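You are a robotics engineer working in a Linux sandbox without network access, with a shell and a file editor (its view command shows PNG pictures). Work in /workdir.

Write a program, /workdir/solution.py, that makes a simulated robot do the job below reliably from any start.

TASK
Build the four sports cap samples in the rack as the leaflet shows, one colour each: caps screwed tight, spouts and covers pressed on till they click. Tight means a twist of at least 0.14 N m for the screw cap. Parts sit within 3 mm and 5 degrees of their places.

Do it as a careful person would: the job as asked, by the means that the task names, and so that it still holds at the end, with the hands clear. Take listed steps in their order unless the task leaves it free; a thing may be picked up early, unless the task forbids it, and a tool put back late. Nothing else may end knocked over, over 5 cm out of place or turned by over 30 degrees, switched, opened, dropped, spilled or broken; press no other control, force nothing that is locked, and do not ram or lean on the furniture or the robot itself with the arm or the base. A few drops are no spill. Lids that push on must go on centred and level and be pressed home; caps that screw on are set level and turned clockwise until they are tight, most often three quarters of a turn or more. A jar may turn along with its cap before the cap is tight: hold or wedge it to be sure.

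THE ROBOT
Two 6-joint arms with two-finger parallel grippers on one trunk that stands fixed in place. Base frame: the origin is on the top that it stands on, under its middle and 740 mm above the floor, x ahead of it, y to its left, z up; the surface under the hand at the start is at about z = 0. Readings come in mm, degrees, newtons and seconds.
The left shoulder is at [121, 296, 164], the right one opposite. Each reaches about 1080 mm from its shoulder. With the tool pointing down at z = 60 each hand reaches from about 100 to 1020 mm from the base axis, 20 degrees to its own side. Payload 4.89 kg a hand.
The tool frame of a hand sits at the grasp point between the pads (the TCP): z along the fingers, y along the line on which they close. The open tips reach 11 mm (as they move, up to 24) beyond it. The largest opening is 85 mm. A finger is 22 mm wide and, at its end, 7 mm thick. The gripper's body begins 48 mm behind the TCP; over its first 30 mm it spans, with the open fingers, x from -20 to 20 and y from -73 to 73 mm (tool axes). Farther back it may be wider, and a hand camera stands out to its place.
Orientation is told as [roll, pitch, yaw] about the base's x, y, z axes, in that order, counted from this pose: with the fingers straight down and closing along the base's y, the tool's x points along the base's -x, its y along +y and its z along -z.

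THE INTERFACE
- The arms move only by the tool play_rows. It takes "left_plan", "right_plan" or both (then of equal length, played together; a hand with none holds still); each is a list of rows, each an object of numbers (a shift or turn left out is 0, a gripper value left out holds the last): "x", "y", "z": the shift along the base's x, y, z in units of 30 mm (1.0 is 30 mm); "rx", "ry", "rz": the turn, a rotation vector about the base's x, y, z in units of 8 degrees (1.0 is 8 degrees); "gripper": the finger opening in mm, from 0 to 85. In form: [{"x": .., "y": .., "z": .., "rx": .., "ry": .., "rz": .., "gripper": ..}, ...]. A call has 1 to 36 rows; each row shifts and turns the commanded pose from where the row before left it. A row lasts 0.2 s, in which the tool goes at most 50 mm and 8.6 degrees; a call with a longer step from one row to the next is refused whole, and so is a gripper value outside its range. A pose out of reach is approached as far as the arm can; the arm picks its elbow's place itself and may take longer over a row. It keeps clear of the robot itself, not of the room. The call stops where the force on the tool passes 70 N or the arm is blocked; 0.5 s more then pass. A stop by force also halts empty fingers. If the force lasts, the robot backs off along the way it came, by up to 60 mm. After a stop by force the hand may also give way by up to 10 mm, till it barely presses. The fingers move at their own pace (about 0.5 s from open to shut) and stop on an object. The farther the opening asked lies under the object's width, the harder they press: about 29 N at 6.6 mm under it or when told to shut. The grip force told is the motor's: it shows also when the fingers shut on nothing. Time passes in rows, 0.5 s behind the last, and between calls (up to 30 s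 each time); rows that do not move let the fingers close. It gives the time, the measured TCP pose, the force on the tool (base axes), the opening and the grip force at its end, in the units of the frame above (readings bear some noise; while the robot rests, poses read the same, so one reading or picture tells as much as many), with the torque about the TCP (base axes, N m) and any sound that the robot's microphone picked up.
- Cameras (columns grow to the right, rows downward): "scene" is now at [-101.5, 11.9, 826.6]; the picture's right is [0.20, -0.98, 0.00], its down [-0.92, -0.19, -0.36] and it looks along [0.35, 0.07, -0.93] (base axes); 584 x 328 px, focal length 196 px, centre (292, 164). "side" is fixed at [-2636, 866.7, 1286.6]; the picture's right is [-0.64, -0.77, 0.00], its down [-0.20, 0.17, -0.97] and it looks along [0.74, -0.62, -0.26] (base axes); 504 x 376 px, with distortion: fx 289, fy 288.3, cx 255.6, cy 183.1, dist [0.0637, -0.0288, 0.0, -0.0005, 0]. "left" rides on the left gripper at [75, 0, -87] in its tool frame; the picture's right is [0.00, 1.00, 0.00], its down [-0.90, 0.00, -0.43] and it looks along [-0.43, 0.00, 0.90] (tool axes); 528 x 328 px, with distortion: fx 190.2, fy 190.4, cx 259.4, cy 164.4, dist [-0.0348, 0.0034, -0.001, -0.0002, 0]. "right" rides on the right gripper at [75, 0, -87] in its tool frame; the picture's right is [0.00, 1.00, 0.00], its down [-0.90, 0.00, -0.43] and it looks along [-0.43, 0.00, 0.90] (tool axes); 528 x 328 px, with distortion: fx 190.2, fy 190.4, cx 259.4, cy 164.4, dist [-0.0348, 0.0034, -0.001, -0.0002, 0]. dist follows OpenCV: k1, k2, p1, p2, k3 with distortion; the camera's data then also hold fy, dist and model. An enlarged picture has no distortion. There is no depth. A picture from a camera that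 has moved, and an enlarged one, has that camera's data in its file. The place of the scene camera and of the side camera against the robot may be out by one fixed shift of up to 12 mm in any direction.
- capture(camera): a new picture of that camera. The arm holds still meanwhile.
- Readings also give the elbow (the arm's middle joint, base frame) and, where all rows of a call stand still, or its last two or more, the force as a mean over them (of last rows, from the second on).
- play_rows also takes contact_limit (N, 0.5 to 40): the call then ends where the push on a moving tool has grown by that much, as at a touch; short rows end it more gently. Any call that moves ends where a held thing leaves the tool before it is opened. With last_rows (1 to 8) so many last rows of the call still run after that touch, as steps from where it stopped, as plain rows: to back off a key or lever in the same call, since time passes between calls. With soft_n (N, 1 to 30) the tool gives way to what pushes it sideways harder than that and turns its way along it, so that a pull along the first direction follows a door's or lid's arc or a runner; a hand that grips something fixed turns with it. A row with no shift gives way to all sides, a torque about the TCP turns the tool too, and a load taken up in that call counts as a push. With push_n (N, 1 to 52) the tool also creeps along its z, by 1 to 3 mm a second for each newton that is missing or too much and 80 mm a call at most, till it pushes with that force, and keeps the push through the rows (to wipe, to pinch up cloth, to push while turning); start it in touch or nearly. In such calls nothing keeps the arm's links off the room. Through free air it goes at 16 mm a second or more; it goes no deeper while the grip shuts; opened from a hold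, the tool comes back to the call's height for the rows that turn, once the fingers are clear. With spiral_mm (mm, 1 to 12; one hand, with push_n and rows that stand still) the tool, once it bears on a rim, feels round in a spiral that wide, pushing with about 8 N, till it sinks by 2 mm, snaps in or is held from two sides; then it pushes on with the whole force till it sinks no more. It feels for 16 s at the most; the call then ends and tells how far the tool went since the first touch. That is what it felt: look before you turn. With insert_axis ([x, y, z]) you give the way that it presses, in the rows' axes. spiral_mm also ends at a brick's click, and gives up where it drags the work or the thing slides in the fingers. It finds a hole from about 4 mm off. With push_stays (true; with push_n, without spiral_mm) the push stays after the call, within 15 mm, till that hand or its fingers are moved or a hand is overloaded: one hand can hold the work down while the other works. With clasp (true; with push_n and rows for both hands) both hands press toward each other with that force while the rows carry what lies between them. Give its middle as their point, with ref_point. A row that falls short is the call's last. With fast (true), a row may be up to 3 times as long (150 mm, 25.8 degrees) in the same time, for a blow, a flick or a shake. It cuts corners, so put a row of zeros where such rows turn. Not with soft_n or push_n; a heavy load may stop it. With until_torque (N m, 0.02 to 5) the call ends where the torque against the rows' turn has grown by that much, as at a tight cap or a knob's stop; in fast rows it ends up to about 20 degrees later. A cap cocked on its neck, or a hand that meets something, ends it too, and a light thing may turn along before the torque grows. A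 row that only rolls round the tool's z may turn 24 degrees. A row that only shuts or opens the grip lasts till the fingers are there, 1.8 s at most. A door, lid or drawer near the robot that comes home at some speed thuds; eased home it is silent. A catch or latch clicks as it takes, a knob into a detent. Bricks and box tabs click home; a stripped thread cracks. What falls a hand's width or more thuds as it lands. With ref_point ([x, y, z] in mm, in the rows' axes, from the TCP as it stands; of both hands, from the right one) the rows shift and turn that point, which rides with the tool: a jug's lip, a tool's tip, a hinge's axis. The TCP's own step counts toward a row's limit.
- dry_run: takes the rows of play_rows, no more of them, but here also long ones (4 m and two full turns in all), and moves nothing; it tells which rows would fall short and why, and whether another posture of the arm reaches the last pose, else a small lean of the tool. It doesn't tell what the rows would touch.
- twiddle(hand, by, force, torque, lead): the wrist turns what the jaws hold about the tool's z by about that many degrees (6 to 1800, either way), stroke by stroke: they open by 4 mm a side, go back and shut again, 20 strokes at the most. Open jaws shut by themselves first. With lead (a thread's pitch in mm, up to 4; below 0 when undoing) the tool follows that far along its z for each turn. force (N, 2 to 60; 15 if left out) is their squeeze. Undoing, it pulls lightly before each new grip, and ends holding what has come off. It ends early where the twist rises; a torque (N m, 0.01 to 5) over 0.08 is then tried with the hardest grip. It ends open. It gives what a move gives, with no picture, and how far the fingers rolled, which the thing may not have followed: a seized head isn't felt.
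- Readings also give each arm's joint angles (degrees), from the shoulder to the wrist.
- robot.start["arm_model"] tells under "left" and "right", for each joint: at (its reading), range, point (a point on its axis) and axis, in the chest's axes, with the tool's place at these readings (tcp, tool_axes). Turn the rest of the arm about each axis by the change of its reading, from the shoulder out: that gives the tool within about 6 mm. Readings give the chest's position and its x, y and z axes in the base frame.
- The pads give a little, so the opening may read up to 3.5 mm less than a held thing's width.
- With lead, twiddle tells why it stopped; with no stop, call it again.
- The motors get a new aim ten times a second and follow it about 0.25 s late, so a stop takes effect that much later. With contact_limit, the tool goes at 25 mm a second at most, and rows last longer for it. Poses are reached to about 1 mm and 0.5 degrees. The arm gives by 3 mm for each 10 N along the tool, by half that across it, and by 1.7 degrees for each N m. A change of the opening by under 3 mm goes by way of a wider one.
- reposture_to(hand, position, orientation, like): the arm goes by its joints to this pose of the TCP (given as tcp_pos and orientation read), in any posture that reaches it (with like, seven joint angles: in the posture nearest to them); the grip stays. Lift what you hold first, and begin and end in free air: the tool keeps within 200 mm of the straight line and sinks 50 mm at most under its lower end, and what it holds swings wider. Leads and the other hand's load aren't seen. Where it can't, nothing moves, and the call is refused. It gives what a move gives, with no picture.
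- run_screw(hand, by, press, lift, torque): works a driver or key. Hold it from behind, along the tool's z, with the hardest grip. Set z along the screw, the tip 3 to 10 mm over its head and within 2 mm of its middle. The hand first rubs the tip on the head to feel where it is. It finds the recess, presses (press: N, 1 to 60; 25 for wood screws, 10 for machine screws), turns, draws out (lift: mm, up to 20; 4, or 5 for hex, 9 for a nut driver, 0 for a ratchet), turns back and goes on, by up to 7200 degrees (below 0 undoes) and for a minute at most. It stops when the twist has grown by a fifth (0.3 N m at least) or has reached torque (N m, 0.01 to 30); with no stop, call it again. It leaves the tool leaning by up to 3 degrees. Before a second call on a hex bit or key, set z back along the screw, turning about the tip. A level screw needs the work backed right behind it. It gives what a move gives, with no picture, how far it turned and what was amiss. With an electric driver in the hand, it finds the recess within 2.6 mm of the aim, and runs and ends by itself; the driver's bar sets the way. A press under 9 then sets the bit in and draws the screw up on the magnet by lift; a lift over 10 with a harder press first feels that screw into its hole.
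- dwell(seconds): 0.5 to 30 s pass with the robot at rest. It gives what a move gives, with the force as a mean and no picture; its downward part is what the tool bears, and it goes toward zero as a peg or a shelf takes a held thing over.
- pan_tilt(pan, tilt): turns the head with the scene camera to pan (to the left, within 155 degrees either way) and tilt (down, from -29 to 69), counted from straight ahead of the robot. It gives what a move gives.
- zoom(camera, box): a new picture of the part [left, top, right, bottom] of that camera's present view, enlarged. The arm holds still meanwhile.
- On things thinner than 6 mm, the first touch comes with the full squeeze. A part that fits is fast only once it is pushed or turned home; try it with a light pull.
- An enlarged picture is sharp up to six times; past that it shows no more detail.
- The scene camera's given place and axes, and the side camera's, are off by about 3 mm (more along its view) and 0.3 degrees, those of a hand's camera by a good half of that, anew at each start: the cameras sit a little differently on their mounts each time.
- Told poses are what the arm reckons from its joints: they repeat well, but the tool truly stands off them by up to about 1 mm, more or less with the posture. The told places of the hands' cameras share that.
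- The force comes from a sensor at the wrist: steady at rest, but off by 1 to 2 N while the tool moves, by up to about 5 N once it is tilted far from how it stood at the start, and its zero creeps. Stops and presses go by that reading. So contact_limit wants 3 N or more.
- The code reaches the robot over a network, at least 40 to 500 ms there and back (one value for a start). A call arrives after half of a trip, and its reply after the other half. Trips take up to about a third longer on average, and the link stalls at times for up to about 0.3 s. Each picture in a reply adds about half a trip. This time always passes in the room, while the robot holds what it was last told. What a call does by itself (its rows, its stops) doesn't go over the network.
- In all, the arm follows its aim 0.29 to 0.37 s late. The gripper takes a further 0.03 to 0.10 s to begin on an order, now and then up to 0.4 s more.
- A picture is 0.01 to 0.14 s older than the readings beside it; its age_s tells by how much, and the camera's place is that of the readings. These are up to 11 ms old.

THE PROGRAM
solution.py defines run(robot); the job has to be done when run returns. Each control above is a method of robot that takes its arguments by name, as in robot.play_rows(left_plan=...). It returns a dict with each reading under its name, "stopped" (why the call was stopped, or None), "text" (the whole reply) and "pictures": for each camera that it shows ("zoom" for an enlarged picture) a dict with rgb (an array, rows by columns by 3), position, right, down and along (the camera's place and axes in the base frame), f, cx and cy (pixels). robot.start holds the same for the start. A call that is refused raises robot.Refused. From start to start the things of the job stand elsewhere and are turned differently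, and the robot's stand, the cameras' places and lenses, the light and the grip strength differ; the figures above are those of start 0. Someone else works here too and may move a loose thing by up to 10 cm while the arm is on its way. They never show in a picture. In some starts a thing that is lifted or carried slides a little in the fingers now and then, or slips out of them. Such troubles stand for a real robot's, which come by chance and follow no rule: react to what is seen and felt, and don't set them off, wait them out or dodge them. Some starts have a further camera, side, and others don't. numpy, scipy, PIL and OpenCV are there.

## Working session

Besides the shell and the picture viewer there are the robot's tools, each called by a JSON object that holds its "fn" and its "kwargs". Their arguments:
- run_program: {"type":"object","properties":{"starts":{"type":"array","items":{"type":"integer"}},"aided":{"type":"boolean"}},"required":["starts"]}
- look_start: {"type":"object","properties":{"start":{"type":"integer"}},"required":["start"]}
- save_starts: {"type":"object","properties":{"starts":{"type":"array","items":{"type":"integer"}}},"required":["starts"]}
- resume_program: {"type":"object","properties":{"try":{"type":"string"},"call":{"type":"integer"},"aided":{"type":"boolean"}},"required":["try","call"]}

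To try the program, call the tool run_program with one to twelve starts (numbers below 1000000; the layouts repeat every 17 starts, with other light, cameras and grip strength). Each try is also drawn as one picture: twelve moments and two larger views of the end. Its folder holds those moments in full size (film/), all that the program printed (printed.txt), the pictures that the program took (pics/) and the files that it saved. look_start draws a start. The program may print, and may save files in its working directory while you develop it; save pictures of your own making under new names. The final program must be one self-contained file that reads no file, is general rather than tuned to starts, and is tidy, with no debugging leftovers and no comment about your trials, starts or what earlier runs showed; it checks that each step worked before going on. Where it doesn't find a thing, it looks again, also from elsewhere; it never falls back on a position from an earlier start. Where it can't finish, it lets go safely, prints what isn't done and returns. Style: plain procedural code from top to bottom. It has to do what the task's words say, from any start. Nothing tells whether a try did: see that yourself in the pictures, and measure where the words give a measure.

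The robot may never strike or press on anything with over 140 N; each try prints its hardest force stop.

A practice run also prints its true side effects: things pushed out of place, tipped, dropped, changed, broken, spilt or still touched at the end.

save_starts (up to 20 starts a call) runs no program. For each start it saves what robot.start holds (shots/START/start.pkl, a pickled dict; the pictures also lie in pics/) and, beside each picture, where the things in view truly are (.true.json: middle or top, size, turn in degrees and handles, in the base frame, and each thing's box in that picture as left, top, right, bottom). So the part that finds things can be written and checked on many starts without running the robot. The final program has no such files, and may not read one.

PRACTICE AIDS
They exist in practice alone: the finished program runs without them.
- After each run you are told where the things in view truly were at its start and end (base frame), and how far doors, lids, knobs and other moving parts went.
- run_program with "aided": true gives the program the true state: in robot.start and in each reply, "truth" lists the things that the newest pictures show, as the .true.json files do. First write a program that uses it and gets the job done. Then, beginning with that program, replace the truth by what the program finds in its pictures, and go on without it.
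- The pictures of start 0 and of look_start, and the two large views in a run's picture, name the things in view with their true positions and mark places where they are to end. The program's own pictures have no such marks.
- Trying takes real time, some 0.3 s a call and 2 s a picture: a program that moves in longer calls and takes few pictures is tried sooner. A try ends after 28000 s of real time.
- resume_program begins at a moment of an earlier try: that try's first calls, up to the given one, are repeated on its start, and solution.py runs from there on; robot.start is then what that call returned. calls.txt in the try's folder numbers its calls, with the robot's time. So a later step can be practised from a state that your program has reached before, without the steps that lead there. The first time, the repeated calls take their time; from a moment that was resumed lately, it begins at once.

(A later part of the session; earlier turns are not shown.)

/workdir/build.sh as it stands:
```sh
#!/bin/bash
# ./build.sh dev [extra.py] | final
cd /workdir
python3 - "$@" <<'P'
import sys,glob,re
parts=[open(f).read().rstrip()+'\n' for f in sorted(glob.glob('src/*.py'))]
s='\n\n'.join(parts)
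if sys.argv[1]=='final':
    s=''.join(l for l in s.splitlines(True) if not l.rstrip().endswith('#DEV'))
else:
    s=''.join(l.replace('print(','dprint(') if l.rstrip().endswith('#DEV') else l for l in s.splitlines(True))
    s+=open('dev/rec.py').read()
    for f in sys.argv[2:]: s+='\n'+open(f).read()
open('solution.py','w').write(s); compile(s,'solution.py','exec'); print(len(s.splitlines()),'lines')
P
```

```bash
cd /workdir; sed -n 900,1330p solution.py
```

```text
        return [(picture, *edges) for picture in pictures for edges in
                [outline_edges(cradle, CRADLE_SIZE)] +
                [part_edges("preform", *slot_pose(cradle, x), picture["eye"]) for x in slots]]
    return fit_edges(model, guess, spread, 3)


def find_cradle(pictures):
    """Find the cradle and, the first time, the colour of the preform in each of its slots."""
    known = "cradle" in state["boxes"]
    slots = list(state["slots"].values()) if known else SLOTS
    fits = [fit_cradle(pictures, place, slots, (12, 12, 5))
            for place in match_patches(pictures, "cradle", 8.0, island(*CRADLE_SIZE[:2]), 4)]
    for cradle, met in sorted(fits, key=lambda fit: -fit[1]):
        found = {}
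        # An empty slot looks grey too, so of two slots with one colour that with the clearer outline counts.
        for x in () if known else sorted(slots, key=lambda x: fit_cradle(pictures, cradle, [x], (1, 1, 0.5))[1]):
            colour = preform_colour(pictures, *slot_pose(cradle, x))
            if colour in COLOURS:
                found[colour] = x
        if met > 0.2 and (known or len(found) > 2):
            state["slots"].update(found)
            set_cradle(cradle)
            return


def set_cradle(cradle):
    state["cradle"] = cradle
    state["boxes"]["cradle"] = box_at(cradle, CRADLE_SIZE)
    for colour, x in state["slots"].items():
        state["loose"][colour, "preform"] = slot_pose(cradle, x)


def evidence_for(picture, colour):
    """+1 where a loose part of this colour may show, -1 where none does, and 0 where one may be hidden."""
    own, light, boxes = picture["label"] == tuple(SHADES).index(colour), picture["light"], state["boxes"]
    own &= picture["tint"] > 0.5 * ndimage.maximum_filter(picture["tint"] * own, 5) * (colour != "grey")
    cradled = part_capsules("preform", *state["loose"][colour, "preform"]) if colour in state["slots"] else []
    drawings = [(centre - 40 * axes[:, 0], axes, half - (45, 25, 15)) for name, (centre, axes, half) in boxes.items()
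                if name == "leaflet"]
    unknown = covered(picture, drawings, sample_capsules() + cradled)
    if "rack" in boxes:
        x, y, _ = np.moveaxis((bench_points(picture, RACK_SIZE[2]) - boxes["rack"][0]) @ boxes["rack"][1], 2, 0)
        marks = np.abs(x - state["holes"][colour]) < TAG_SIZE[0] / 2 + 3
        marks &= np.abs(y - TAG_SIDE) < TAG_SIZE[1] / 2 + 3
        top = full_size(picture, (np.abs(x) < RACK_SIZE[0] / 2 - 2) & (np.abs(y) < RACK_SIZE[1] / 2 - 2))
        sides = covered(picture, [boxes["rack"]]) & ~top
        if colour == "grey":
            marks |= np.min([np.hypot(x - hole, y) for hole in HOLES], 0) < HOLE_RADIUS + 2
        unknown |= full_size(picture, marks) | (sides & (~own | (colour == "grey")))
    # The white rack, cradle and leaflet have the shade of the grey parts, but are paler.
    pale = np.zeros_like(own)
    for box in boxes.values() if colour == "grey" else ():
        region = covered(picture, [box]) & ~unknown
        if (region & own).any():
            pale |= region & (light > 0.72 * np.percentile(light[region & own], 70))
    # Highlights and hollows belong to the part, but a broad pale patch or one of another bright colour does not.
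    foreign = ndimage.binary_opening(pale, iterations=3) | (~own & (picture["label"] > 1))
    own = ndimage.binary_fill_holes(own & ~unknown & ~pale) & ~foreign
    return np.float32(np.where(own, 1, np.where(unknown | (light < 0.35 * np.median(light)), 0, -1)) * ~unknown)


def resting_poses(kind, picture, pixel):
    """The ways in which a part seen at this pixel can rest: the height of its middle and the rise of its axis."""
    poses = LYING[kind] + [(length_of(kind) / 2, rise) for rise in (90, -90) if kind != "preform"]
    near = {name: box_gap(at_height(picture, pixel, 2 * box[2][2] + 12), box) for name, box in state["boxes"].items()}
    ways = [(z, rise, False) for z, rise in poses]
    if near.get("rack", 99) < 20:
        ways += [(z + RACK_SIZE[2], rise, True) for z, rise in poses]
    if kind == "preform" and min(near.get("rack", 99), near.get("cradle", 99)) < 45:
        ways += [(z, rise, True) for z, rise in ((16, 0), (24, 0), (38, 0), (22, 10), (31, 20), (31, -18))]
    elif near.get("cradle", 99) < 15:
        ways += [(z + 7, rise, True) for z, rise in poses]
    return ways


def silhouette(picture, kind, foot, axis, corner, size):
    """A mask of the part as it would show in a square of the picture."""
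    mask = np.zeros((size, size), np.uint8)
    heights, radii = np.array(OUTLINE[kind], float).T[:, :, None, None]
    rings = project(picture, foot + heights * axis + radii * circle(0, *frame_of(axis, UP), 1, 20)[0]) - corner
    for pair in zip(rings, rings[1:]):
        cv2.fillConvexPoly(mask, cv2.convexHull(np.rint(16 * np.concatenate(pair)).astype(np.int32)), 1, cv2.LINE_8, 4)
    return mask


def match_outline(picture, evidence, core, kind, z, axis):
    """Shift a part's outline over a core of its colour. Gives how well it fits at best, up to 1, and its foot."""
    low, high = (np.array([span.start for span in core[::-1]]), np.array([span.stop for span in core[::-1]]))
    middle = (low + high) // 2
    centre = at_height(picture, middle, z)
    scale = picture["f"] / ((centre - picture["eye"]) @ picture["axes"][:, 2])
    half = min(int(scale * (0.55 * np.hypot(length_of(kind), 2 * radius_of(kind)) + 4)), BORDER - 1)
    inside = silhouette(picture, kind, centre - axis * length_of(kind) / 2, axis, middle - half, 2 * half + 1)
    ring = cv2.dilate(inside, cv2.getStructuringElement(cv2.MORPH_ELLIPSE, (9, 9))) - inside
    pattern = np.float32(inside / inside.sum() - ring / max(ring.sum(), 1)) / 2
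    window = evidence[low[1] - half:high[1] + half, low[0] - half:high[0] + half]
    _, score, _, place = cv2.minMaxLoc(cv2.matchTemplate(window, pattern, cv2.TM_CCORR))
    return score, at_height(picture, low + place, z) - axis * length_of(kind) / 2


def fit_part(picture, kind, foot, axis, spread=(2.5, 2.5, 6), raised=False):
    """Shift and turn a resting part onto its edges. Gives its foot and axis, and the share of edges met.

    A raised part lies on or against something, so its height and its slope are fitted too.
    """
    middle, spread = middle_of(kind, (foot, axis)), tuple(spread) + (6, 6) * raised
    sight = (middle - picture["eye"]) / (middle - picture["eye"])[2]

    def pose(values):
        x, y, turn, z, slope = np.r_[values, 0, 0][:5]
        turned = rot(UP, turn) @ rot(frame_of(axis, UP)[1], slope) @ axis
        return middle + [x, y, 0] + z * sight - turned * length_of(kind) / 2, turned

    values, met = fit_edges(lambda values: [(picture, *part_edges(kind, *pose(values), picture["eye"]))],
                            np.zeros(len(spread)), spread, 2)
    return *pose(values), met


def top_is_wrong(picture, kind, foot, axis):
    """A standing spout or cover has to be closed on top when upright, and hollow when upside down."""
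    if kind not in ("spout", "cover") or abs(axis[2]) < 0.9:
        return False
    top = foot + length_of(kind) * axis * (axis[2] > 0)
    inner, rim = (sample(picture["light"], project(picture, circle(top, heading(0), heading(90), radius, 24)[0]))
                  for radius in (4.8, min(radius_of(kind) - 0.7, 7.6 if kind == "spout" else 99)))
    return (np.median(inner) < 0.6 * np.percentile(rim, 80)) != (axis[2] < 0)


def guesses_in(picture, colour, kinds):
    """All that the patches of this colour in a picture may be, as (score, kind, foot, axis)."""
    def scale_of(view, pixels):
        return view["f"] / ((at_height(view, pixels, 15.0) - view["eye"]) @ view["axes"][:, 2])

    shrink = np.clip(1.2 / scale_of(picture, picture["size"] / 2), 0.2, 1.5)
    evidence = cv2.resize(evidence_for(picture, colour), None, fx=shrink, fy=shrink, interpolation=cv2.INTER_AREA)
    evidence = np.pad(evidence, BORDER)
    small = {**picture, "f": picture["f"] * shrink, "centre": (picture["centre"] + 0.5) * shrink - 0.5 + BORDER}
    scale = scale_of(small, np.moveaxis(np.indices(evidence.shape)[::-1], 0, 2))
    cores = ndimage.distance_transform_edt(evidence > 0) > 5 * np.abs(scale)
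    for core in ndimage.find_objects(ndimage.label(cores)[0]):
        pixel, matches = [(span.start + span.stop) / 2 for span in core[::-1]], []
        for kind in kinds:
            found = []
            if kind == "preform" and max(scale[core].shape) < 20 * scale[core].mean():
                continue
            for z, rise, raised in resting_poses(kind, small, pixel):
                yaws = [0] if abs(rise) == 90 else range(0, 360, 5 if kind == "preform" else 12)
                axes = [np.cos(np.radians(rise)) * heading(yaw) + np.sin(np.radians(rise)) * UP for yaw in yaws]
                ring = [(*match_outline(small, evidence, core, kind, z, axis), axis, kind, raised) for axis in axes]
                found += [match for i, match in enumerate(ring)
                          if match[0] >= max(ring[i - 1][0], ring[(i + 1) % len(ring)][0])]
            matches += sorted(found, key=lambda match: -match[0])[:6]
        least = max([0.45] + [match[0] - 0.2 for match in matches])
        for score, foot, axis, kind, raised in matches:
            likely = 0.1 * (axis[2] > 0.99) - 0.08 * raised
            if score + max(likely, 0) > least:
                foot, axis, met = fit_part(picture, kind, foot, axis, raised=raised)
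                yield score + met + likely - 0.35 * top_is_wrong(picture, kind, foot, axis), kind, foot, axis


def find_parts(pictures, colour, least=1.1):
    """The loose parts of one colour that the pictures show, as {kind: (foot, axis)}."""
    held = state["held"] and state["held"]["colour"] == colour and state["held"]["kind"]
    kinds = [kind for kind in KINDS[colour in state["slots"]:] if (colour, kind) not in state["built"] and kind != held]
    guesses, found = [guess for picture in pictures for guess in guesses_in(picture, colour, kinds)], {}
    for score, kind, foot, axis in sorted(guesses, key=lambda guess: -guess[0]):
        taken = [capsule for name, pose in found.items() for capsule in part_capsules(name, *pose)]
        apart = not taken or capsule_gaps(middle_of(kind, (foot, axis)), taken).min() > 3
        if score > least and kind not in found and apart:
            found[kind] = foot, axis
    return found


# ---------------------------------------------------------------- looking

def zoom(hand, box):
    must(slide(hand, aim_of(hand)[0]))
    return prepare(hand, order("zoom", camera=hand, box=[float(edge) for edge in box])["pictures"]["zoom"])


def look(hand, points, margin):
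    """An enlarged picture of these points, with a margin in mm around them."""
    lens = state["robot"].start["pictures"][hand]
    size = np.array(np.shape(lens["rgb"])[1::-1], float)
    eye, axes = camera_at(*pose_of(hand), state["mount"][hand])
    seen = (np.atleast_2d(points) - eye) @ axes
    depth = np.maximum(seen[:, 2:], 30)
    low, high = ((lens["cx"], lens["cy"]) + lens["f"] * (seen[:, :2] + side * margin) / depth for side in (-1, 1))
    low, high = np.clip(low.min(0), 0, size), np.clip(high.max(0), 0, size)
    half = size / 2 * np.clip(((high - low) / size).max(), 0.2, 0.9)
    middle = np.clip((low + high) / 2, half + 1, size - half - 1)
    return zoom(hand, np.r_[middle - half, middle + half])


def behind(picture, capsules=()):
    """The picture with the held part and these capsules added to what hides things in it."""
    capsules = list(capsules) + (part_capsules(state["held"]["kind"], *held_pose()) if state["held"] else [])
    if not capsules:
        return picture
    return {**picture, "robot": tuple(np.concatenate(pair) for pair in zip(picture["robot"], beads(capsules)))}


def view_from(hand, point, height, yaw, leeway):
    """Bring a hand over a point, fingers down, at this yaw, or as near to that as there is room."""
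    shifts = [0 * UP] + [60 * heading(angle) for angle in range(0, 360, 60)]
    ways = [(tool_axes(yaw + turn), np.r_[point[:2], height] + shift, 3 * np.linalg.norm(shift) + 1.5 * abs(turn))
            for turn in range(-leeway, leeway + 1, 15) for shift in shifts]
    axes, stops, costs = (np.array(column) for column in zip(*ways))
    best = choose(hand, axes, stops[:, None], 85, load=load_of(hand), costs=costs)
    if best:
        go_to(hand, best[2], 85)
    return best is not None


def view_with_any_hand(point, height, turn):
    """Bring a hand over a point, turned by about this much from how it stands. Gives the hand, or None."""
    for hand in sorted(HANDS, key=is_parked):
        if view_from(hand, point, height, azimuth(-pose_of(hand)[1][:, 0]) + turn, 120):
            return hand
    return None


def missing_parts():
    held = state["held"] and (state["held"]["colour"], state["held"]["kind"])
    return [(colour, kind) for kind in KINDS for colour in COLOURS
            if (colour, kind) not in [*state["loose"], *state["built"], held]]


def note_parts(pictures):
    """Note the missing parts that these pictures show at places where no other part is known to be."""
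    missing = missing_parts()
    known = [middle_of(kind, pose) for (_, kind), pose in state["loose"].items()]
    for colour in [colour for colour in COLOURS if colour in dict(missing)]:
        for kind, pose in find_parts(pictures, colour).items():
            if (colour, kind) in missing and all(np.linalg.norm(middle_of(kind, pose) - at) > 16 for at in known):
                state["loose"][colour, kind] = pose


def survey():
    """Look over the whole bench, and once more from other places if something is still missing."""
    pictures = []
    for places in SURVEYS:
        for hand, x, y, yaw in places:
            posture = inverse(hand, [x, y, SURVEY_HEIGHT], tool_axes(yaw))[0]
            if can_swing_to(hand, posture[0]):
                go_to(hand, posture, 85)
                pictures.append(behind(zoom(hand, SURVEY_BOX)))
        if "leaflet" not in state["boxes"]:
            find_leaflet(pictures)
        if "rack" not in state["boxes"]:
            find_rack(pictures)
        if state["slots"] or "cradle" not in state["boxes"]:
            find_cradle(pictures)
        note_parts(pictures)
        if len(state["boxes"]) == 3 and not missing_parts():
            break
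    if "rack" not in state["boxes"] or "leaflet" not in state["boxes"]:
        raise Trouble("the rack or the leaflet is not to be seen")
    state["floor"] = TRAVEL_FLOOR


def lose_rack():
    del state["boxes"]["rack"]
    raise Trouble("the rack is not where it was")


def calibrate(hand):
    """Fit the camera's seat on the hand together with the rack's place, from views at different turns."""
    pictures = []
    for turn in (90, 180, 270, 0):
        centre = on_rack(state["rack"], 0, 0, RACK_SIZE[2])
        if len(pictures) < 3 and view_from(hand, centre, 220, state["rack"][2] + turn, 15):
            pictures.append(behind(look(hand, centre, 100), sample_capsules()))

    def model(values):
        seats = [dict(zip(("eye", "axes"), camera_at(*picture["tool"], values[3:]))) for picture in pictures]
        return [({**picture, **seat}, *rack_edges(values[:3])) for picture, seat in zip(pictures, seats)]

    values = np.r_[state["rack"], state["mount"][hand]]
    if len(pictures) > 1:
        # A camera that sits off its told place shifts the rack in each view by an offset that turns with the hand.
        places = np.array([fit_rack([picture], state["rack"], (9, 9, 2))[0] for picture in pictures])
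        rows = np.concatenate([np.c_[np.eye(2), -picture["tool"][1][:2, :2]] for picture in pictures])
        x, y, *offset = np.linalg.lstsq(rows, places[:, :2].ravel(), rcond=None)[0]
        spread = (7, 7, 2, 2, 2, 3, 0.3, 0.3, 0.3)
        guesses = [np.r_[x, y, places[:, 2].mean(), values[3:5] + offset, values[5:]], values]
        fits = [fit_edges(model, fit_edges(model, guess, spread, 3)[0], spread) for guess in guesses]
        values, met = max(fits, key=lambda fit: fit[1])
        if met < 0.55:
            lose_rack()
    set_rack(values[:3])
    state["mount"][hand] = values[3:]
    state["calibrated"].add(hand)


def check_rack(picture):
    """Follow the rack's small shifts."""
    rack, met = fit_rack([behind(picture, sample_capsules())], state["rack"], (6, 6, 2))
    if met < 0.4:
        lose_rack()
    set_rack(rack)


def fit_sample(picture, colour, kind, seated=True):
    """A sample's axis and the height of its uppermost part's foot, or None if that part is not of this kind."""
    pivot, picture = hole_of(colour, PIVOT), behind(picture)

    def model(values):
        axis = unit(np.r_[values[:2], 70.0])
        foot = pivot + (SEAT[kind] + values[2] - PIVOT) * axis
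        points, directions, visible = part_edges(kind, foot, axis, picture["eye"])
        return [(picture, points, directions, visible & (points[:, 2] > 70))]

    if seated:
        values, met = fit_edges(model, np.zeros(3), (5.5, 5.5, 0.5), 2)
    else:
        values, met = max((fit_edges(model, (0, 0, z), (5.5, 5.5, 4), 3) for z in (0, 7)), key=lambda fit: fit[1])
    return (unit(np.r_[values[:2], 70.0]), SEAT[kind] + values[2]) if met > 0.53 else None


def see_sample(hand, colour, kind):
    picture = look(hand, [hole_of(colour, RACK_SIZE[2]), hole_of(colour, SEAT[kind] + length_of(kind))], 35)
    check_rack(picture)
    return fit_sample(picture, colour, kind, False)


def check_held(picture):
    """Measure how the part sits in the fingers. Gives how far it has slid; no end, if it cannot be made out."""
    held, (tcp, axes) = state["held"], picture["tool"]
    height = GRIP_HEIGHT[held["kind"]]

    def pose(values):
        axis = rot([0, 1, 0], values[2]) @ held["axis"]
        return held["foot"] + [values[0], values[3], values[1]] + height * (held["axis"] - axis), axis

    def model(values):
        foot, axis = pose(values)
        return [(picture, *part_edges(held["kind"], tcp + axes @ foot, axes @ axis, picture["eye"]))]

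    def worth(fit):
        return fit[1] - 0.015 * np.linalg.norm(fit[0][:3])

    fits = [fit_edges(model, np.zeros(4), (1, 1, 1, 0.5), search) for search in (0, 3)]
    if max(map(worth, fits)) < 0.72:
        fits += [fit_edges(model, (x, z, turn, 0), (2.5, 2.5, 4, 0.5), 3)
                 for x in (-5, 0, 5) for z in (-5, 0, 5) for turn in (-8, 0, 8)]
    values, met = max(fits, key=worth)
    if met < 0.45:
        return np.inf
    held["foot"], held["axis"] = pose(values)
    return np.linalg.norm(values[:3] * [1, 1, 0.5])


# ---------------------------------------------------------------- picking up and setting down

def lean_of(axis_in_hand):
    """The tilt of the hand at which a part held along this axis stands upright."""
    return -np.degrees(np.arctan2(axis_in_hand[..., 0], -axis_in_hand[..., 2]))


def resting_tilt(axis_in_hand, steepest=50):
    """The tilt at which a held part is put down, and how it then rests.

    It stands (1) if the hand can lean so far. Else it lies (0) or stays upside down (-1).
    """
    lean = lean_of(axis_in_hand)
    if abs(axis_in_hand[1]) > 0.7:
        return 0.0, 0
    quarters = int(abs(lean) >= steepest) + int(abs(lean) > 141)
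    return lean - 90 * quarters * np.sign(lean), 1 - quarters


def grasp_point(kind, pose, axes, offset=0.0):
    """Where the TCP goes so that the pads take the part deeply and miss what it rests on, now and when it is put down.

    The offset runs along a preform, and for the small parts across the pads.
    """
    along, across = (offset, 0.0) if kind == "preform" else (0.0, offset)
    grip = pose[0] + (GRIP_HEIGHT[kind] + along) * pose[1]
    floor = RACK_SIZE[2] * (middle_of(kind, pose)[2] > RACK_SIZE[2] + 4)
    tilt, rests = resting_tilt(pose[1] @ axes, 72 if kind == "preform" else 50)
    height = {1: GRIP_HEIGHT[kind], 0: GRIP_WIDTH[kind] / 2, -1: length_of(kind) - GRIP_HEIGHT[kind]}[rests]
    depths = [(z - 3 - (9 + abs(across)) * np.sqrt(1.0001 - cosine ** 2)) / cosine
              for z, cosine in ((grip[2] - floor, -axes[2, 2]), (height, np.cos(np.radians(tilt))))]
    return grip - (finger_reach(GRIP_WIDTH[kind]) - min(*depths, 12)) * axes[:, 2] + across * axes[:, 0]


def approaches(points, axes):
    """For each tool pose: places on the way to it along the fingers, from the height of travel down."""
    back = axes[:, :, 2] * ((hover_height(axes) - points[:, 2]) / axes[:, 2, 2])[:, None]
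    return np.stack([points + share * back for share in (1, 0.7, 0.45, 0.2, 0)], 1)


def chance(count):
    """Random extra costs that grow with each trouble, so that a way which failed is not tried over and over."""
    return state["random"].uniform(0, 40 * min(state["troubles"], 8), count)


def plan_pick(hand, colour, kind, pose, most, cramped=False):
    """The best grasp with at most this angle to the part's axis, or None.

    Gives (effort, hand, hover posture, tool axes, offset, opening). A cramped part may be taken crosswise, off its
    middle and with less room.
    """
    any_way = abs(pose[1][2]) > 0.7 or (cramped and kind != "preform")
    yaws = azimuth(pose[1]) + np.arange(0, 360, (15 if cramped else 10) if any_way else 180)
    tilts = (0, 20, 30, 40, 45) if kind == "preform" else (0, 15, 30, 45)
    tools = [tool_axes(yaw, tilt) for yaw in yaws for tilt in sorted({*tilts, *np.negative(tilts)})]
    if cramped and kind == "preform":
        tools += [rot(pose[1], roll) @ axes for axes in tools for roll in (-24, -12, 12, 24)]
    offsets = (0,) if not cramped else (-27, -18, -9, 0, 9, 18) if kind == "preform" else (-7, 0, 7)
    grasps = [(axes, offset) for axes in tools for offset in offsets
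              if abs(lean_of(pose[1] @ axes)) < most or (cramped and kind != "preform")]
    if not grasps:
        return None
    axes, offsets = (np.array(column) for column in zip(*grasps))
    if cramped:
        askew = np.abs(np.sin(2 * np.arcsin(0.999 * axes[:, :, 1] @ pose[1]))) + 2 * np.abs(axes[:, 2, 1])
        costs = 35 * np.abs(offsets) / np.abs(offsets).max() + 300 * (1 + axes[:, 2, 2]) + 200 * askew
    else:
        leans = np.abs(lean_of(pose[1] @ axes))
        costs = 5 * np.abs(leans - 48) if kind == "preform" else 5 * leans + 1000 * (leans > 50)
    costs += chance(len(costs))
    stops = approaches(np.array([grasp_point(kind, pose, *grasp) for grasp in grasps]), axes)
    skip = [(colour, kind)]
    if kind == "preform" and colour in state["slots"]:
        skip += ["cradle"] + [(name, kind) for name in state["slots"]]
    opening = GRIP_WIDTH[kind] + (9 if cramped else 19)
    best = choose(hand, axes, stops, opening, skip, costs=costs, least=-1 if cramped else 2)
    return best and (best[0], hand, best[2], *grasps[best[1]], opening)
```

```bash
cd /workdir; sed -n 1330,1909p solution.py
```

```text
def plan_place(hand, kind, hold, foot, tilt, yaws, skip=(), turning=False):
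    """The best hover posture over the place where a held part's foot is to be, as (effort, posture), or None."""
    load = part_capsules(kind, *hold)
    axes = np.array([tool_axes(yaw, tilt) for yaw in yaws])
    goal = foot - axes @ hold[0]
    lift = UP * (hover_height(axes, load) - goal[:, 2])[:, None]
    away = -45 * axes[:, :, 2]
    stops = np.stack([goal + lift - 20 * axes[:, :, 0] * (abs(tilt) < 20), goal + lift, goal + lift / 2, goal,
                      goal + away, goal + away + lift / 2, goal + away * [1, 1, 0] + lift], 1)
    best = choose(hand, axes, stops, GRIP_WIDTH[kind] + 12, skip, turning=turning)
    return best and (best[0], best[2])


def locate(hand, colour, kind):
    """Look closely at where a part is thought to be. Gives its pose, or None if it is not there any more."""
    middle = state["last_seen"] = middle_of(kind, state["loose"].pop((colour, kind)))
    picture = look(hand, middle, 85 if kind == "preform" else 17 + 0.7 * length_of(kind))
    if kind == "preform" and colour in state["slots"]:
        cradle, met = fit_cradle([picture], state["cradle"], state["slots"].values(), (6, 6, 2))
        *pose, part_met = fit_part(picture, kind, *slot_pose(cradle, state["slots"][colour]), (2, 2, 1))
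        if part_met > 0.4 and preform_colour([picture], *pose) == colour:
            set_cradle(cradle)
            state["loose"][colour, kind] = tuple(pose)
        else:
            del state["slots"][colour]
            survey()
            raise Trouble("it is not in its slot")
    else:
        for shade in COLOURS:
            for name, pose in find_parts([picture], shade, 1.1 if shade == colour else 1.45).items():
                if (shade, name) == (colour, kind) or in_frame(picture, project(picture, middle_of(name, pose)), 50):
                    state["loose"][shade, name] = pose
    return state["loose"].get((colour, kind))


def come_over(hand, colour, kind, posture, opening):
    """Hover over a part and see that it and its neighbours lie as they did. Gives its pose, and its turn since."""
    before = dict(state["loose"])
    go_to(hand, posture, opening)
    was = before[colour, kind]
    if not locate(hand, colour, kind) and state["troubles"] and sample_capsules():
        # A part that was found beside a sample may be hidden by it from here.
        centres, radii, _ = beads(sample_capsules())
        eye = camera_at(*pose_of(hand), state["mount"][hand])[0]
        if hidden(eye, middle_of(kind, was)[None], (centres, radii + 8))[0]:
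            state["loose"][colour, kind] = was
    if (colour, kind) not in state["loose"] or any(
            key not in before or np.linalg.norm(middle_of(key[1], pose) - middle_of(key[1], before[key])) > 9
            or pose[1] @ before[key][1] < 0.97 for key, pose in state["loose"].items()):
        raise Trouble("things are not where they were")
    pose = state["loose"][colour, kind]
    return pose, rot(UP, (azimuth(pose[1]) - azimuth(was[1])) * (abs(pose[1][2]) < 0.7))


def is_holding(hand, kind):
    return -4.5 < opening_of(hand) - GRIP_WIDTH[kind] < 2.5


def pick(colour, kind, hand, posture, axes, offset, opening):
    """Look at a part from above, take it and lift it. Gives the pose that it had."""
    pose, turn = come_over(hand, colour, kind, posture, opening)
    axes = turn @ axes
    hover, grasp = aim_of(hand)[0], grasp_point(kind, pose, axes, offset)
    must(slide(hand, grasp + axes[:, 2] * 45 / axes[2, 2], axes))
    stop = slide(hand, grasp, step=5, rest=1, contact_limit=7)
    deep_enough = np.linalg.norm(pose_of(hand)[0] - grasp) < 6
    if deep_enough:
        if stop:
            must(slide(hand, pose_of(hand)[0] - 1.5 * axes[:, 2], rest=1))
        tcp, axes = pose_of(hand)
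        set_grip(hand, 0)
    if not deep_enough or not is_holding(hand, kind):
        set_grip(hand, opening)
        must(slide(hand, hover))
        raise Trouble("the fingers did not get it")
    foot, axis = state["loose"].pop((colour, kind))
    if kind == "preform":
        state["slots"].pop(colour, None)
    # The pads centre the part, and turn it along or across them.
    grip, axis = (foot + GRIP_HEIGHT[kind] * axis - tcp) @ axes * [1, 0, 1], axis @ axes
    axis = unit(axis * ([0, 1, 0] if abs(axis[1]) > 0.7 else [1, 0, 1]))
    state["held"] = {"hand": hand, "colour": colour, "kind": kind, "foot": grip - GRIP_HEIGHT[kind] * axis,
                     "axis": axis, "tries": 0}
    lifted = aim_of(hand)[0] + 4 * UP, aim_of(hand)[1]
    must(follow(hand, [lifted] + line(lifted, hover, lifted[1])))
    raise_hand(hand)
    return pose


def room_around(points, skip=()):
    scene = scene_for(HANDS[0], 0, skip, parked=True)
    gaps = [capsule_gaps(points, scene["capsules"]).min(-1)] + [box_gap(points, box) for box in scene["boxes"]]
    return np.min(gaps, 0)


def ways_to_nudge(colour, kind):
    """How shut fingers can move a part into the open, as (tool axes, first touch, pull, force, cost).

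    They either draw it by its top or push it from behind with their flat side; chance says which comes first.
    """
    pose, skip, ways = state["loose"][colour, kind], [(colour, kind)], []
    middle, pushing = middle_of(kind, pose), state["random"].uniform() < 0.6
    top = middle + UP * (GRIP_WIDTH[kind] if abs(pose[1][2]) < 0.7 else length_of(kind)) / 2
    body, radii, _ = beads(part_capsules(kind, *pose))
    for yaw in range(0, 360, 15):
        pull = heading(yaw)
        rooms = np.array([np.minimum(room_around(body + far * pull, skip), 50).mean() for far in (0, 10, 30, 55)])
        if rooms.min() > min(rooms[0], radii.max()) - 3:
            behind = np.r_[middle[:2], 16] - (((middle - body) @ pull + radii).max() + 12) * pull
            ways += [(tool_axes(yaw + half, tilt * (1 if half else -1)), top + ahead * pull, 50 * pull, 15,
                      tilt + 4 * ahead - 4 * rooms.sum() + 500 * pushing)
                     for half in (0, 180) for tilt in (0, 20, 40) for ahead in (-5, 1, 7)]
            ways += [(tool_axes(yaw + turn, tilt), behind, 70 * pull, 5,
                      abs(tilt) - 4 * rooms.sum() + 500 * (not pushing))
                     for turn in (90, 270) for tilt in (-40, -20, 0, 20, 40)]
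    return ways


def nudge(colour, kind):
    """Where no grasp fits, move the part with shut fingers. Gives whether a hand could get at it."""
    pose, ways, plans = state["loose"][colour, kind], ways_to_nudge(colour, kind), []
    if not ways:
        return False
    axes, touches, pulls, forces, costs = (np.array(column) for column in zip(*ways))
    costs += chance(len(costs)) / 2
    points = touches - finger_reach(0) * axes[:, :, 2]
    stops = np.concatenate([approaches(points, axes)] + [(points + pulls * k / 3)[:, None] for k in (1, 2, 3)], 1)
    for hand in HANDS:
        plan = choose(hand, axes, stops, 0, [(colour, kind)], costs=costs, least=-4)
        if plan:
            plans.append((*plan, hand))
    if not plans:
        return False
    _, i, posture, hand = min(plans, key=lambda plan: plan[0])
    moved = come_over(hand, colour, kind, posture, 85)[0]
    point = points[i] + middle_of(kind, moved) - middle_of(kind, pose)
    must(slide(hand, point - 45 * axes[i, :, 2], grip=0))
    slide(hand, point + 12 * axes[i, :, 2], step=2, contact_limit=5)
    slide(hand, aim_of(hand)[0] + pulls[i] - UP, step=3, contact_limit=float(forces[i]))
    state["last_seen"] = middle_of(kind, state["loose"].pop((colour, kind))) + pulls[i] / 2
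    must(slide(hand, aim_of(hand)[0] - 45 * axes[i, :, 2]))
    raise_hand(hand)
    return True


def tool_for(foot, axis, axes):
    """The tool pose, turned the least from these axes, that brings the held part to this foot and axis."""
    axes = Rotation.align_vectors(axis, axes @ state["held"]["axis"])[0].as_matrix() @ axes
    return foot - axes @ state["held"]["foot"], axes


def let_go(hand, kind):
    """Open the fingers, draw them back and rise."""
    state["last_seen"], state["held"] = held_pose()[0], None
    set_grip(hand, GRIP_WIDTH[kind] + 12)
    tcp, axes = aim_of(hand)
    must(slide(hand, tcp - 45 * axes[:, 2], step=15))
    raise_hand(hand)


def free_spots():
    """Places on the bench with room around them, the roomiest and most central first."""
    spots = np.array([(x, y, 15.0) for x in range(180, 560, 30) for y in range(-330, 331, 30)])
    room = room_around(spots)
    rank = 4 * np.minimum(room, 90) - np.linalg.norm(spots - on_rack(state["rack"], 0), axis=1) / 4
    return [spots[i] * [1, 1, 0] for i in np.argsort(-rank) if room[i] > 45]


def plan_set_down(hand):
    """A free spot from which the held part can be taken further, as (hover posture, foot, axis)."""
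    held = state["held"]
    colour, kind = held["colour"], held["kind"]
    tilt, rests = resting_tilt(held["axis"], 0 if kind == "preform" else 50)
    for spot in free_spots()[:40]:
        for yaws in [range(0, 360, 10)] if rests else [[yaw] for yaw in range(0, 360, 45)]:
            axis = rests * UP if rests else tool_axes(yaws[0], tilt) @ held["axis"]
            foot = spot + (length_of(kind) if rests else 2 * radius_of(kind)) / 2 * UP - length_of(kind) / 2 * axis
            plan = plan_place(hand, kind, (held["foot"], held["axis"]), foot, tilt, yaws)
            if plan and (plan_step(colour, kind, (foot, axis)) if rests == 1 or kind == "preform"
                         else plan_pick(hand, colour, kind, (foot, axis), 50 - 90 * rests)):
                return plan[1], foot, axis
    raise Trouble("there is no free spot to put it down")


def set_down(hand):
    """Put the held part on the bench, upright if the grasp allows."""
    held = state["held"]
    posture, foot, axis = plan_set_down(hand)
    go_to(hand, posture)
    goal = foot - aim_of(hand)[1] @ held["foot"]
    must(slide(hand, [goal[0], goal[1], aim_of(hand)[0][2]]))
    must(slide(hand, goal + 15 * UP))
    slide(hand, goal - 4 * UP, step=1.5, contact_limit=4)
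    state["loose"][held["colour"], held["kind"]] = foot, axis
    state["aim"][hand] = None
    let_go(hand, held["kind"])


# ---------------------------------------------------------------- building the samples

def mounting_foot(colour, kind):
    """Where the fingers bring a part's foot. They leave a preform a little high, to miss the rack."""
    return hole_of(colour, SEAT[kind] + 12 * (kind == "preform"))


def plan_mount(hand, colour, kind, hold):
    yaws, skip = state["rack"][2] + np.arange(0, 360, 10), [colour, "rack"] if kind == "preform" else [colour]
    return plan_place(hand, kind, hold, mounting_foot(colour, kind), lean_of(hold[1]), yaws, skip, kind == "cap")


def plan_step(colour, kind, pose):
    """The best grasp with which the same hand can also mount the part, or None."""
    ways = []
    for hand in HANDS:
        grasp = plan_pick(hand, colour, kind, pose, 72 if kind == "preform" else 2)
        if grasp:
            axes = grasp[3]
            place = plan_mount(hand, colour, kind, ((pose[0] - grasp_point(kind, pose, axes)) @ axes, pose[1] @ axes))
            if place:
                ways.append((grasp[0] + place[0], *grasp[1:]))
    return min(ways, key=lambda way: way[0], default=None)


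def bring_to(hand, colour, axis, height):
    """From above, bring the held part's foot to this height on the sample's axis."""
    tcp, axes = tool_for(hole_of(colour, PIVOT) + (height - PIVOT) * axis, axis, aim_of(hand)[1])
    must(slide(hand, [tcp[0], tcp[1], aim_of(hand)[0][2]], axes))
    must(slide(hand, tcp + 8 * axis))
    settle_at(hand, tcp, axes)


def sink(hand, axis, height, force):
    """Lower the held part's foot along the axis to this height, or till it meets this force. Gives its height."""
    stop = slide(hand, aim_of(hand)[0] + (height - held_pose()[0][2]) * axis, step=1.2, rest=1, contact_limit=force)
    if not is_holding(hand, state["held"]["kind"]):
        raise Trouble("it slipped out of the fingers")
    return held_pose()[0][2]


def insert(hand, colour):
    """Lower a preform into its hole. Where it catches on the rim, lift it and give way to the rim's push."""
    heights, radii = np.array(PROFILE["preform"][:5]).T
    free = reading(hand, "ft_force")
    for _ in range(7):
        before = pose_of(hand)[0]
        depth = RACK_SIZE[2] - sink(hand, UP, mounting_foot(colour, "preform")[2], 12)
        if not 1.5 < depth < 14:
            break
        push = (pose_of(hand)[0] - before + 0.15 * (reading(hand, "ft_force") - free)) * [1, 1, 0]
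        aside = (HOLE_RADIUS - np.interp(depth, heights, radii)) * unit(push)
        must(slide(hand, aim_of(hand)[0] + 2 * UP + aside, rest=1))
    if depth < 10:
        raise Trouble("it did not enter the hole")


def stand_upright(hand, colour, height):
    """Bring the sample, held by its uppermost part, to the middle of its hole, with no load on it."""
    must(slide(hand, *tool_for(hole_of(colour, height), UP, aim_of(hand)[1]), step=3, rest=1))


def press_on(hand, colour, kind, axis):
    """Press a spout or a cover on till it clicks."""
    state["sounds"] = ""
    height = sink(hand, axis, SEAT[kind] - 5, 16)
    if "snap" not in state["sounds"] and height < SEAT[kind] + 5:
        height = sink(hand, axis, SEAT[kind] - 9, 25)
    if "snap" not in state["sounds"] and height > SEAT[kind] + 0.7:
        raise Trouble("it did not click")
    stand_upright(hand, colour, height + 0.5)


def plan_stroke(hand, colour, lean):
    """The axis to which the sample is tipped, and the angles from and to which the hand can turn the cap there."""
    pivot, now, turns, ways = hole_of(colour, PIVOT), joints_of(hand), np.arange(-345, 346, 5), []

    def room_at(axis, opening):
        joints = inverse(hand, *tool_for(pivot + (SEAT["cap"] - PIVOT) * axis, axis, aim_of(hand)[1]))
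        joints = now + (joints - now + 180) % 360 - 180 + np.outer(turns, [0, 0, 0, 0, 0, CLOCKWISE[hand]])
        return clearance(hand, joints, opening, scene_for(hand, 0, [colour]))

    runs = ndimage.label((room_at(UP, GRIP_WIDTH["cap"] + 9) > 1) | (turns == 0))[0]
    for side in (-1, 1):
        axis = rot(side * heading(state["rack"][2] + 90), lean) @ UP
        room = room_at(axis, GRIP_WIDTH["cap"])
        for span in ndimage.find_objects(ndimage.label((runs == runs[turns == 0]) & (room > 1))[0]):
            first, last = turns[span][[0, -1]]
            first = 0 if first <= 0 <= last - 120 else first
            worth = last - first + 6 * min(room[span].min(), 10) + 12 * (side != state["side"]) + 150 * (first == 0)
            ways.append((worth, side, axis, first, last))
    if not ways:
        raise Trouble("there is no room to turn it")
    _, state["side"], axis, first, last = max(ways, key=lambda way: way[0])
    return axis, first, last


def expect_part(hand, colour, kind):
    """Count a part as held where the open fingers would take it from above."""
    foot = np.array([0, 0, finger_reach(GRIP_WIDTH[kind]) + 3])
    state["held"] = {"hand": hand, "colour": colour, "kind": kind, "foot": foot, "axis": -UP, "tries": 0}


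def close_on(hand, kind):
    set_grip(hand, 0)
    if not is_holding(hand, kind):
        let_go(hand, kind)
        raise Trouble("the fingers did not get it")


def regrip(hand, colour, height, angle):
    """Let go of the cap, roll the wrist clockwise by this angle and take the cap again."""
    set_grip(hand, GRIP_WIDTH["cap"] + 9)
    expect_part(hand, colour, "cap")
    tcp, axes = tool_for(hole_of(colour, height), UP, aim_of(hand)[1])
    poses = [(tcp, rot(UP, -turn) @ axes) for turn in np.linspace(0, angle, int(abs(angle) / 20) + 2)]
    must(follow(hand, line(aim_of(hand), tcp, axes) + poses + poses[-1:]))
    close_on(hand, "cap")


def turn_cap(hand, colour, height, axis, angle):
    """Turn the cap with the sample tipped hard against its hole, so that the preform cannot spin along.

    Gives whether the twist rose to the limit, and the angle turned.
    """
    pivot = hole_of(colour, PIVOT)
    axes = tool_for(pivot, axis, aim_of(hand)[1])[1]

    def pose(turn):
        pressed = height - min(PITCH * turn / 360, max(height - SEAT["cap"], 0)) - 2.4
        return tool_for(pivot + (pressed - PIVOT) * axis, axis, rot(axis, -turn) @ axes)

    must(slide(hand, *pose(0), step=2.5, rest=1))
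    start = joints_of(hand)[5]
    stop = follow(hand, [pose(turn) for turn in np.arange(0, angle + 1, 6)], until_torque=TIGHT)
    turned = abs(joints_of(hand)[5] - start)
    stand_upright(hand, colour, max(height - PITCH * turned / 360, SEAT["cap"]))
    return "torque" in (stop or ""), turned


def screw_on(hand, colour, height):
    """Turn the cap stroke by stroke, till it is right down and has twice in a row resisted the full twist."""
    resisted, total = 0, 0
    while total < 2400:
        axis, first, last = plan_stroke(hand, colour, np.interp(total, (700, 1600), (6, 8)))
        if first:
            regrip(hand, colour, height, first)
        risen, turned = turn_cap(hand, colour, height, axis, last - first)
        turned = max(turned, 60 if risen else 25)
        total, height = total + turned, max(height - PITCH * turned / 360, SEAT["cap"])
        resisted = resisted + 1 if risen and height < SEAT["cap"] + 1 else 0
        if resisted == 2:
            return
    raise Trouble("it did not get tight")


def fasten(hand, colour, kind, axis):
    """Put the held part home from just over its seat, let go and see that it is there."""
    if kind == "preform":
        insert(hand, colour)
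    elif kind == "cap":
        height = sink(hand, axis, SEAT[kind] - 2, 9)
        if height > SEAT[kind] + 8:
            raise Trouble("it did not go over the neck")
        try:
            screw_on(hand, colour, max(height, SEAT[kind]))
        except Trouble:
            if state["held"]:
                let_go(hand, kind)
            raise
    else:
        press_on(hand, colour, kind, axis)
    let_go(hand, kind)
    seen = see_sample(hand, colour, kind)
    if not seen or abs(seen[1] - SEAT[kind]) > 2.5 or (kind == KINDS[-1] and seen[0][2] < np.cos(np.radians(1.6))):
        raise Trouble("it is not seen upright on its seat")
    state["built"].append((colour, kind))


def mount(hand, colour, kind):
    """Hover over the sample, measure the held part, the rack and the sample, and put the part on."""
    held = state["held"]
    held["tries"] += 1
    if kind == "preform":
        well_held = resting_tilt(held["axis"], 72)[1] == 1
    else:
        well_held = resting_tilt(held["axis"], 8)[1] == 1 and abs(held["foot"][0]) < 4
    plan = well_held and held["tries"] < 3 and plan_mount(hand, colour, kind, (held["foot"], held["axis"]))
    if not plan:
        set_down(hand)
        return
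    go_to(hand, plan[1])
    foot, axis = held_pose()
    picture = look(hand, [foot, foot + length_of(kind) * axis, hole_of(colour, RACK_SIZE[2])], 24)
    if kind != "preform" and check_held(picture) > 2.5:
        set_down(hand)
        raise Trouble("it had slid in the fingers")
    check_rack(picture)
    if kind == "preform":
        axis, top = UP, RACK_SIZE[2] + 2
    else:
        below = KINDS[KINDS.index(kind) - 1]
        seen = fit_sample(picture, colour, below)
        if not seen:
            raise Trouble("the sample is not to be seen")
        axis, top = seen[0], SEAT[below] + length_of(below)
    bring_to(hand, colour, axis, top + 3)
    fasten(hand, colour, kind, axis)


def retake(colour, kind):
    """If a part is on its sample but not known to be fast, take it there and fasten it. Gives whether it is there."""
    hand = view_with_any_hand(hole_of(colour, 0), 185, 120)
    if hand and hand not in state["calibrated"]:
        calibrate(hand)
        return retake(colour, kind)
    seen = hand and see_sample(hand, colour, kind)
    if seen and kind == "preform":
        state["built"].append((colour, kind))
    elif seen:
        expect_part(hand, colour, kind)
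        plan = plan_mount(hand, colour, kind, (state["held"]["foot"], -UP))
        if not plan:
            raise Trouble("there is no room to take it again")
        set_grip(hand, GRIP_WIDTH[kind] + 14)
        go_to(hand, plan[1])
        bring_to(hand, colour, *seen)
        close_on(hand, kind)
        fasten(hand, colour, kind, seen[0])
    return bool(seen)


def plan_any_pick(colour, kind, pose, cramped):
    plans = [plan_pick(hand, colour, kind, pose, 140, cramped) for hand in HANDS]
    return min(filter(None, plans), key=lambda plan: plan[0], default=None)


def fetch(colour, kind):
    """Take a part so that it can be mounted, or else move it or turn it over so that this will be possible."""
    pose = state["loose"][colour, kind]
    direct = plan_step(colour, kind, pose)
    roomy = direct or plan_any_pick(colour, kind, pose, False)
    way = roomy or plan_any_pick(colour, kind, pose, True)
    if way and way[1] not in state["calibrated"]:
        calibrate(way[1])
    stuck = not way or (not roomy and state["troubles"] > 1 and state["random"].uniform() < 0.5)
    if stuck and nudge(colour, kind):
        state["troubles"] += 1
    elif way:
        cradled = colour in state["slots"]
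        height = middle_of(kind, pick(colour, kind, *way[1:]))[2]
        # The height of a preform that lay on something is not known well enough to mount it at once.
        if not direct or (kind == "preform" and not cradled and abs(height - LYING[kind][0][0]) > 2.5):
            set_down(way[1])
    else:
        state["last_seen"] = middle_of(kind, state["loose"].pop((colour, kind)))
        raise Trouble("no hand can reach it")


def search(colour, kind):
    """Look for a part where it was last, then at one patch of the bench after another, and check each find closely."""
    near = state["last_seen"] * [1, 1, 0]
    if np.linalg.norm(near - hole_of(colour, 0)) < 60 and retake(colour, kind):
        return
    patches = sorted((np.array([x, y, 0.0]) for x in (110, 300, 490, 680) for y in range(-440, 441, 220)),
                     key=lambda patch: np.linalg.norm(patch - near))
    for i, point in enumerate([near, near] + patches):
        if i == 10:
            for name in KINDS[1:]:
                state["loose"].pop((colour, name), None)
            survey()
        if (colour, kind) not in state["loose"]:
            hand = view_with_any_hand(point, 300, 150 * (i == 1) + 100 * (state["troubles"] - 1) * (i == 0))
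            note_parts([look(hand, point, 170)] if hand else [])
        if (colour, kind) in state["loose"]:
            hand = view_with_any_hand(middle_of(kind, state["loose"][colour, kind]), 185, 0)
            if not hand or locate(hand, colour, kind):
                return
    state["troubles"] += 7
    raise Trouble("it is not to be found")


def recover():
    """After a trouble: note whether the part is still held, and bring both hands up."""
    state["aim"].clear()
    held = state["held"]
    if held and not is_holding(held["hand"], held["kind"]):
        state["last_seen"], state["held"] = held_pose()[0], None
    for hand in HANDS:
        raise_hand(hand)


def attempt(name, step, *arguments):
    """Do one step. Gives whether it went without trouble."""
    try:
        if state["troubled"]:
            recover()
        step(*arguments)
        state["troubled"] = False
    except Trouble as trouble:
        print(f"{name}: {trouble}")
        state["troubled"] = True
        state["troubles"] += 1
    return not state["troubled"]


def next_step(colour, kind):
    """Do what the present state asks for to bring this part nearer to its seat."""
    held = state["held"]
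    if "rack" not in state["boxes"] or state["floor"] > TRAVEL_FLOOR:
        survey()
    elif held and (held["colour"], held["kind"]) != (colour, kind):
        set_down(held["hand"])
    elif held:
        mount(held["hand"], colour, kind)
    elif (colour, kind) in state["loose"]:
        fetch(colour, kind)
    else:
        search(colour, kind)


def lateness(colour, kind):
    """Within a step the easy parts go first, but the inner preforms before the outer ones, which would be in
    their way, and a sample that would hem in a shoulder goes last."""
    way = (colour, kind) in state["loose"] and plan_step(colour, kind, state["loose"][colour, kind])
    outer = kind == "preform" and abs(state["holes"][colour]) == max(HOLES)
    return (way[0] if way else 1000) + 2000 * outer + 2000 * any(hems_in(hand, colour) for hand in HANDS)


def build(colour, kind):
    """Get one part onto its sample. After any trouble, go on from what is seen and felt."""
    for _ in range(56):
        if (colour, kind) in state["built"] or state["troubles"] > 22:
            break
        attempt(f"{colour} {kind}", next_step, colour, kind)
    state["troubles"] = 0


def build_all():
    """Follow the leaflet: all preforms, then all caps, then all spouts, then all covers."""
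    colours = list(COLOURS)
    for kind in KINDS:
        waiting = [colour for colour in colours if (colour, kind) not in state["built"]]
        while waiting:
            colour = min(waiting, key=lambda name: lateness(name, kind))
            waiting.remove(colour)
            build(colour, kind)
        colours = [colour for colour in colours if (colour, kind) in state["built"]]


def begin():
    for hand in HANDS:
        must(slide(hand, np.r_[pose_of(hand)[0][:2], 380], step=45))
    survey()


def finish():
    """Put down what is still held and take both arms away."""
    if state["held"]:
        set_down(state["held"]["hand"])
    for hand in HANDS:
        if not is_parked(hand):
            travel(hand, parking(hand))


def run(robot):
    state.update(robot=robot, readings=robot.start, aim={}, sounds="", floor=280, mount={}, calibrated=set(),
                 boxes={}, loose={}, slots={}, built=[], held=None, side=1, last_seen=BENCH[0], troubled=False,
                 troubles=0, random=np.random.default_rng(1))
    for hand in HANDS:
        (tcp, axes), lens = pose_of(hand), robot.start["pictures"][hand]
        turn = Rotation.from_matrix(axes.T @ np.array([lens["right"], lens["down"], lens["along"]]).T)
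        state["mount"][hand] = np.r_[(lens["position"] - tcp) @ axes, turn.as_rotvec(degrees=True)]

    if any(attempt("survey", begin) for _ in range(3)):
        build_all()
    any(attempt("clearing the hands", finish) for _ in range(3))

    left_over = [f"{colour} {kind}" for colour in COLOURS for kind in KINDS if (colour, kind) not in state["built"]]
    print("Not done: " + ", ".join(left_over) if left_over else "All four samples are built.")
```

```bash
cd /workdir; rm -rf dev/src_039; cp -r src dev/src_039; ./build.sh final; md5sum solution.py; cp solution.py dev/final_039.py; grep -n "DEV\|dprint\|open(" solution.py; awk 'length>120' solution.py | wc -l; python3 -m pyflakes solution.py 2>&1 | head
```

```text
1909 lines
58d224a12ac0721ccce751a2cfde8f68  solution.py
0
python3.13: No module named pyflakes
```

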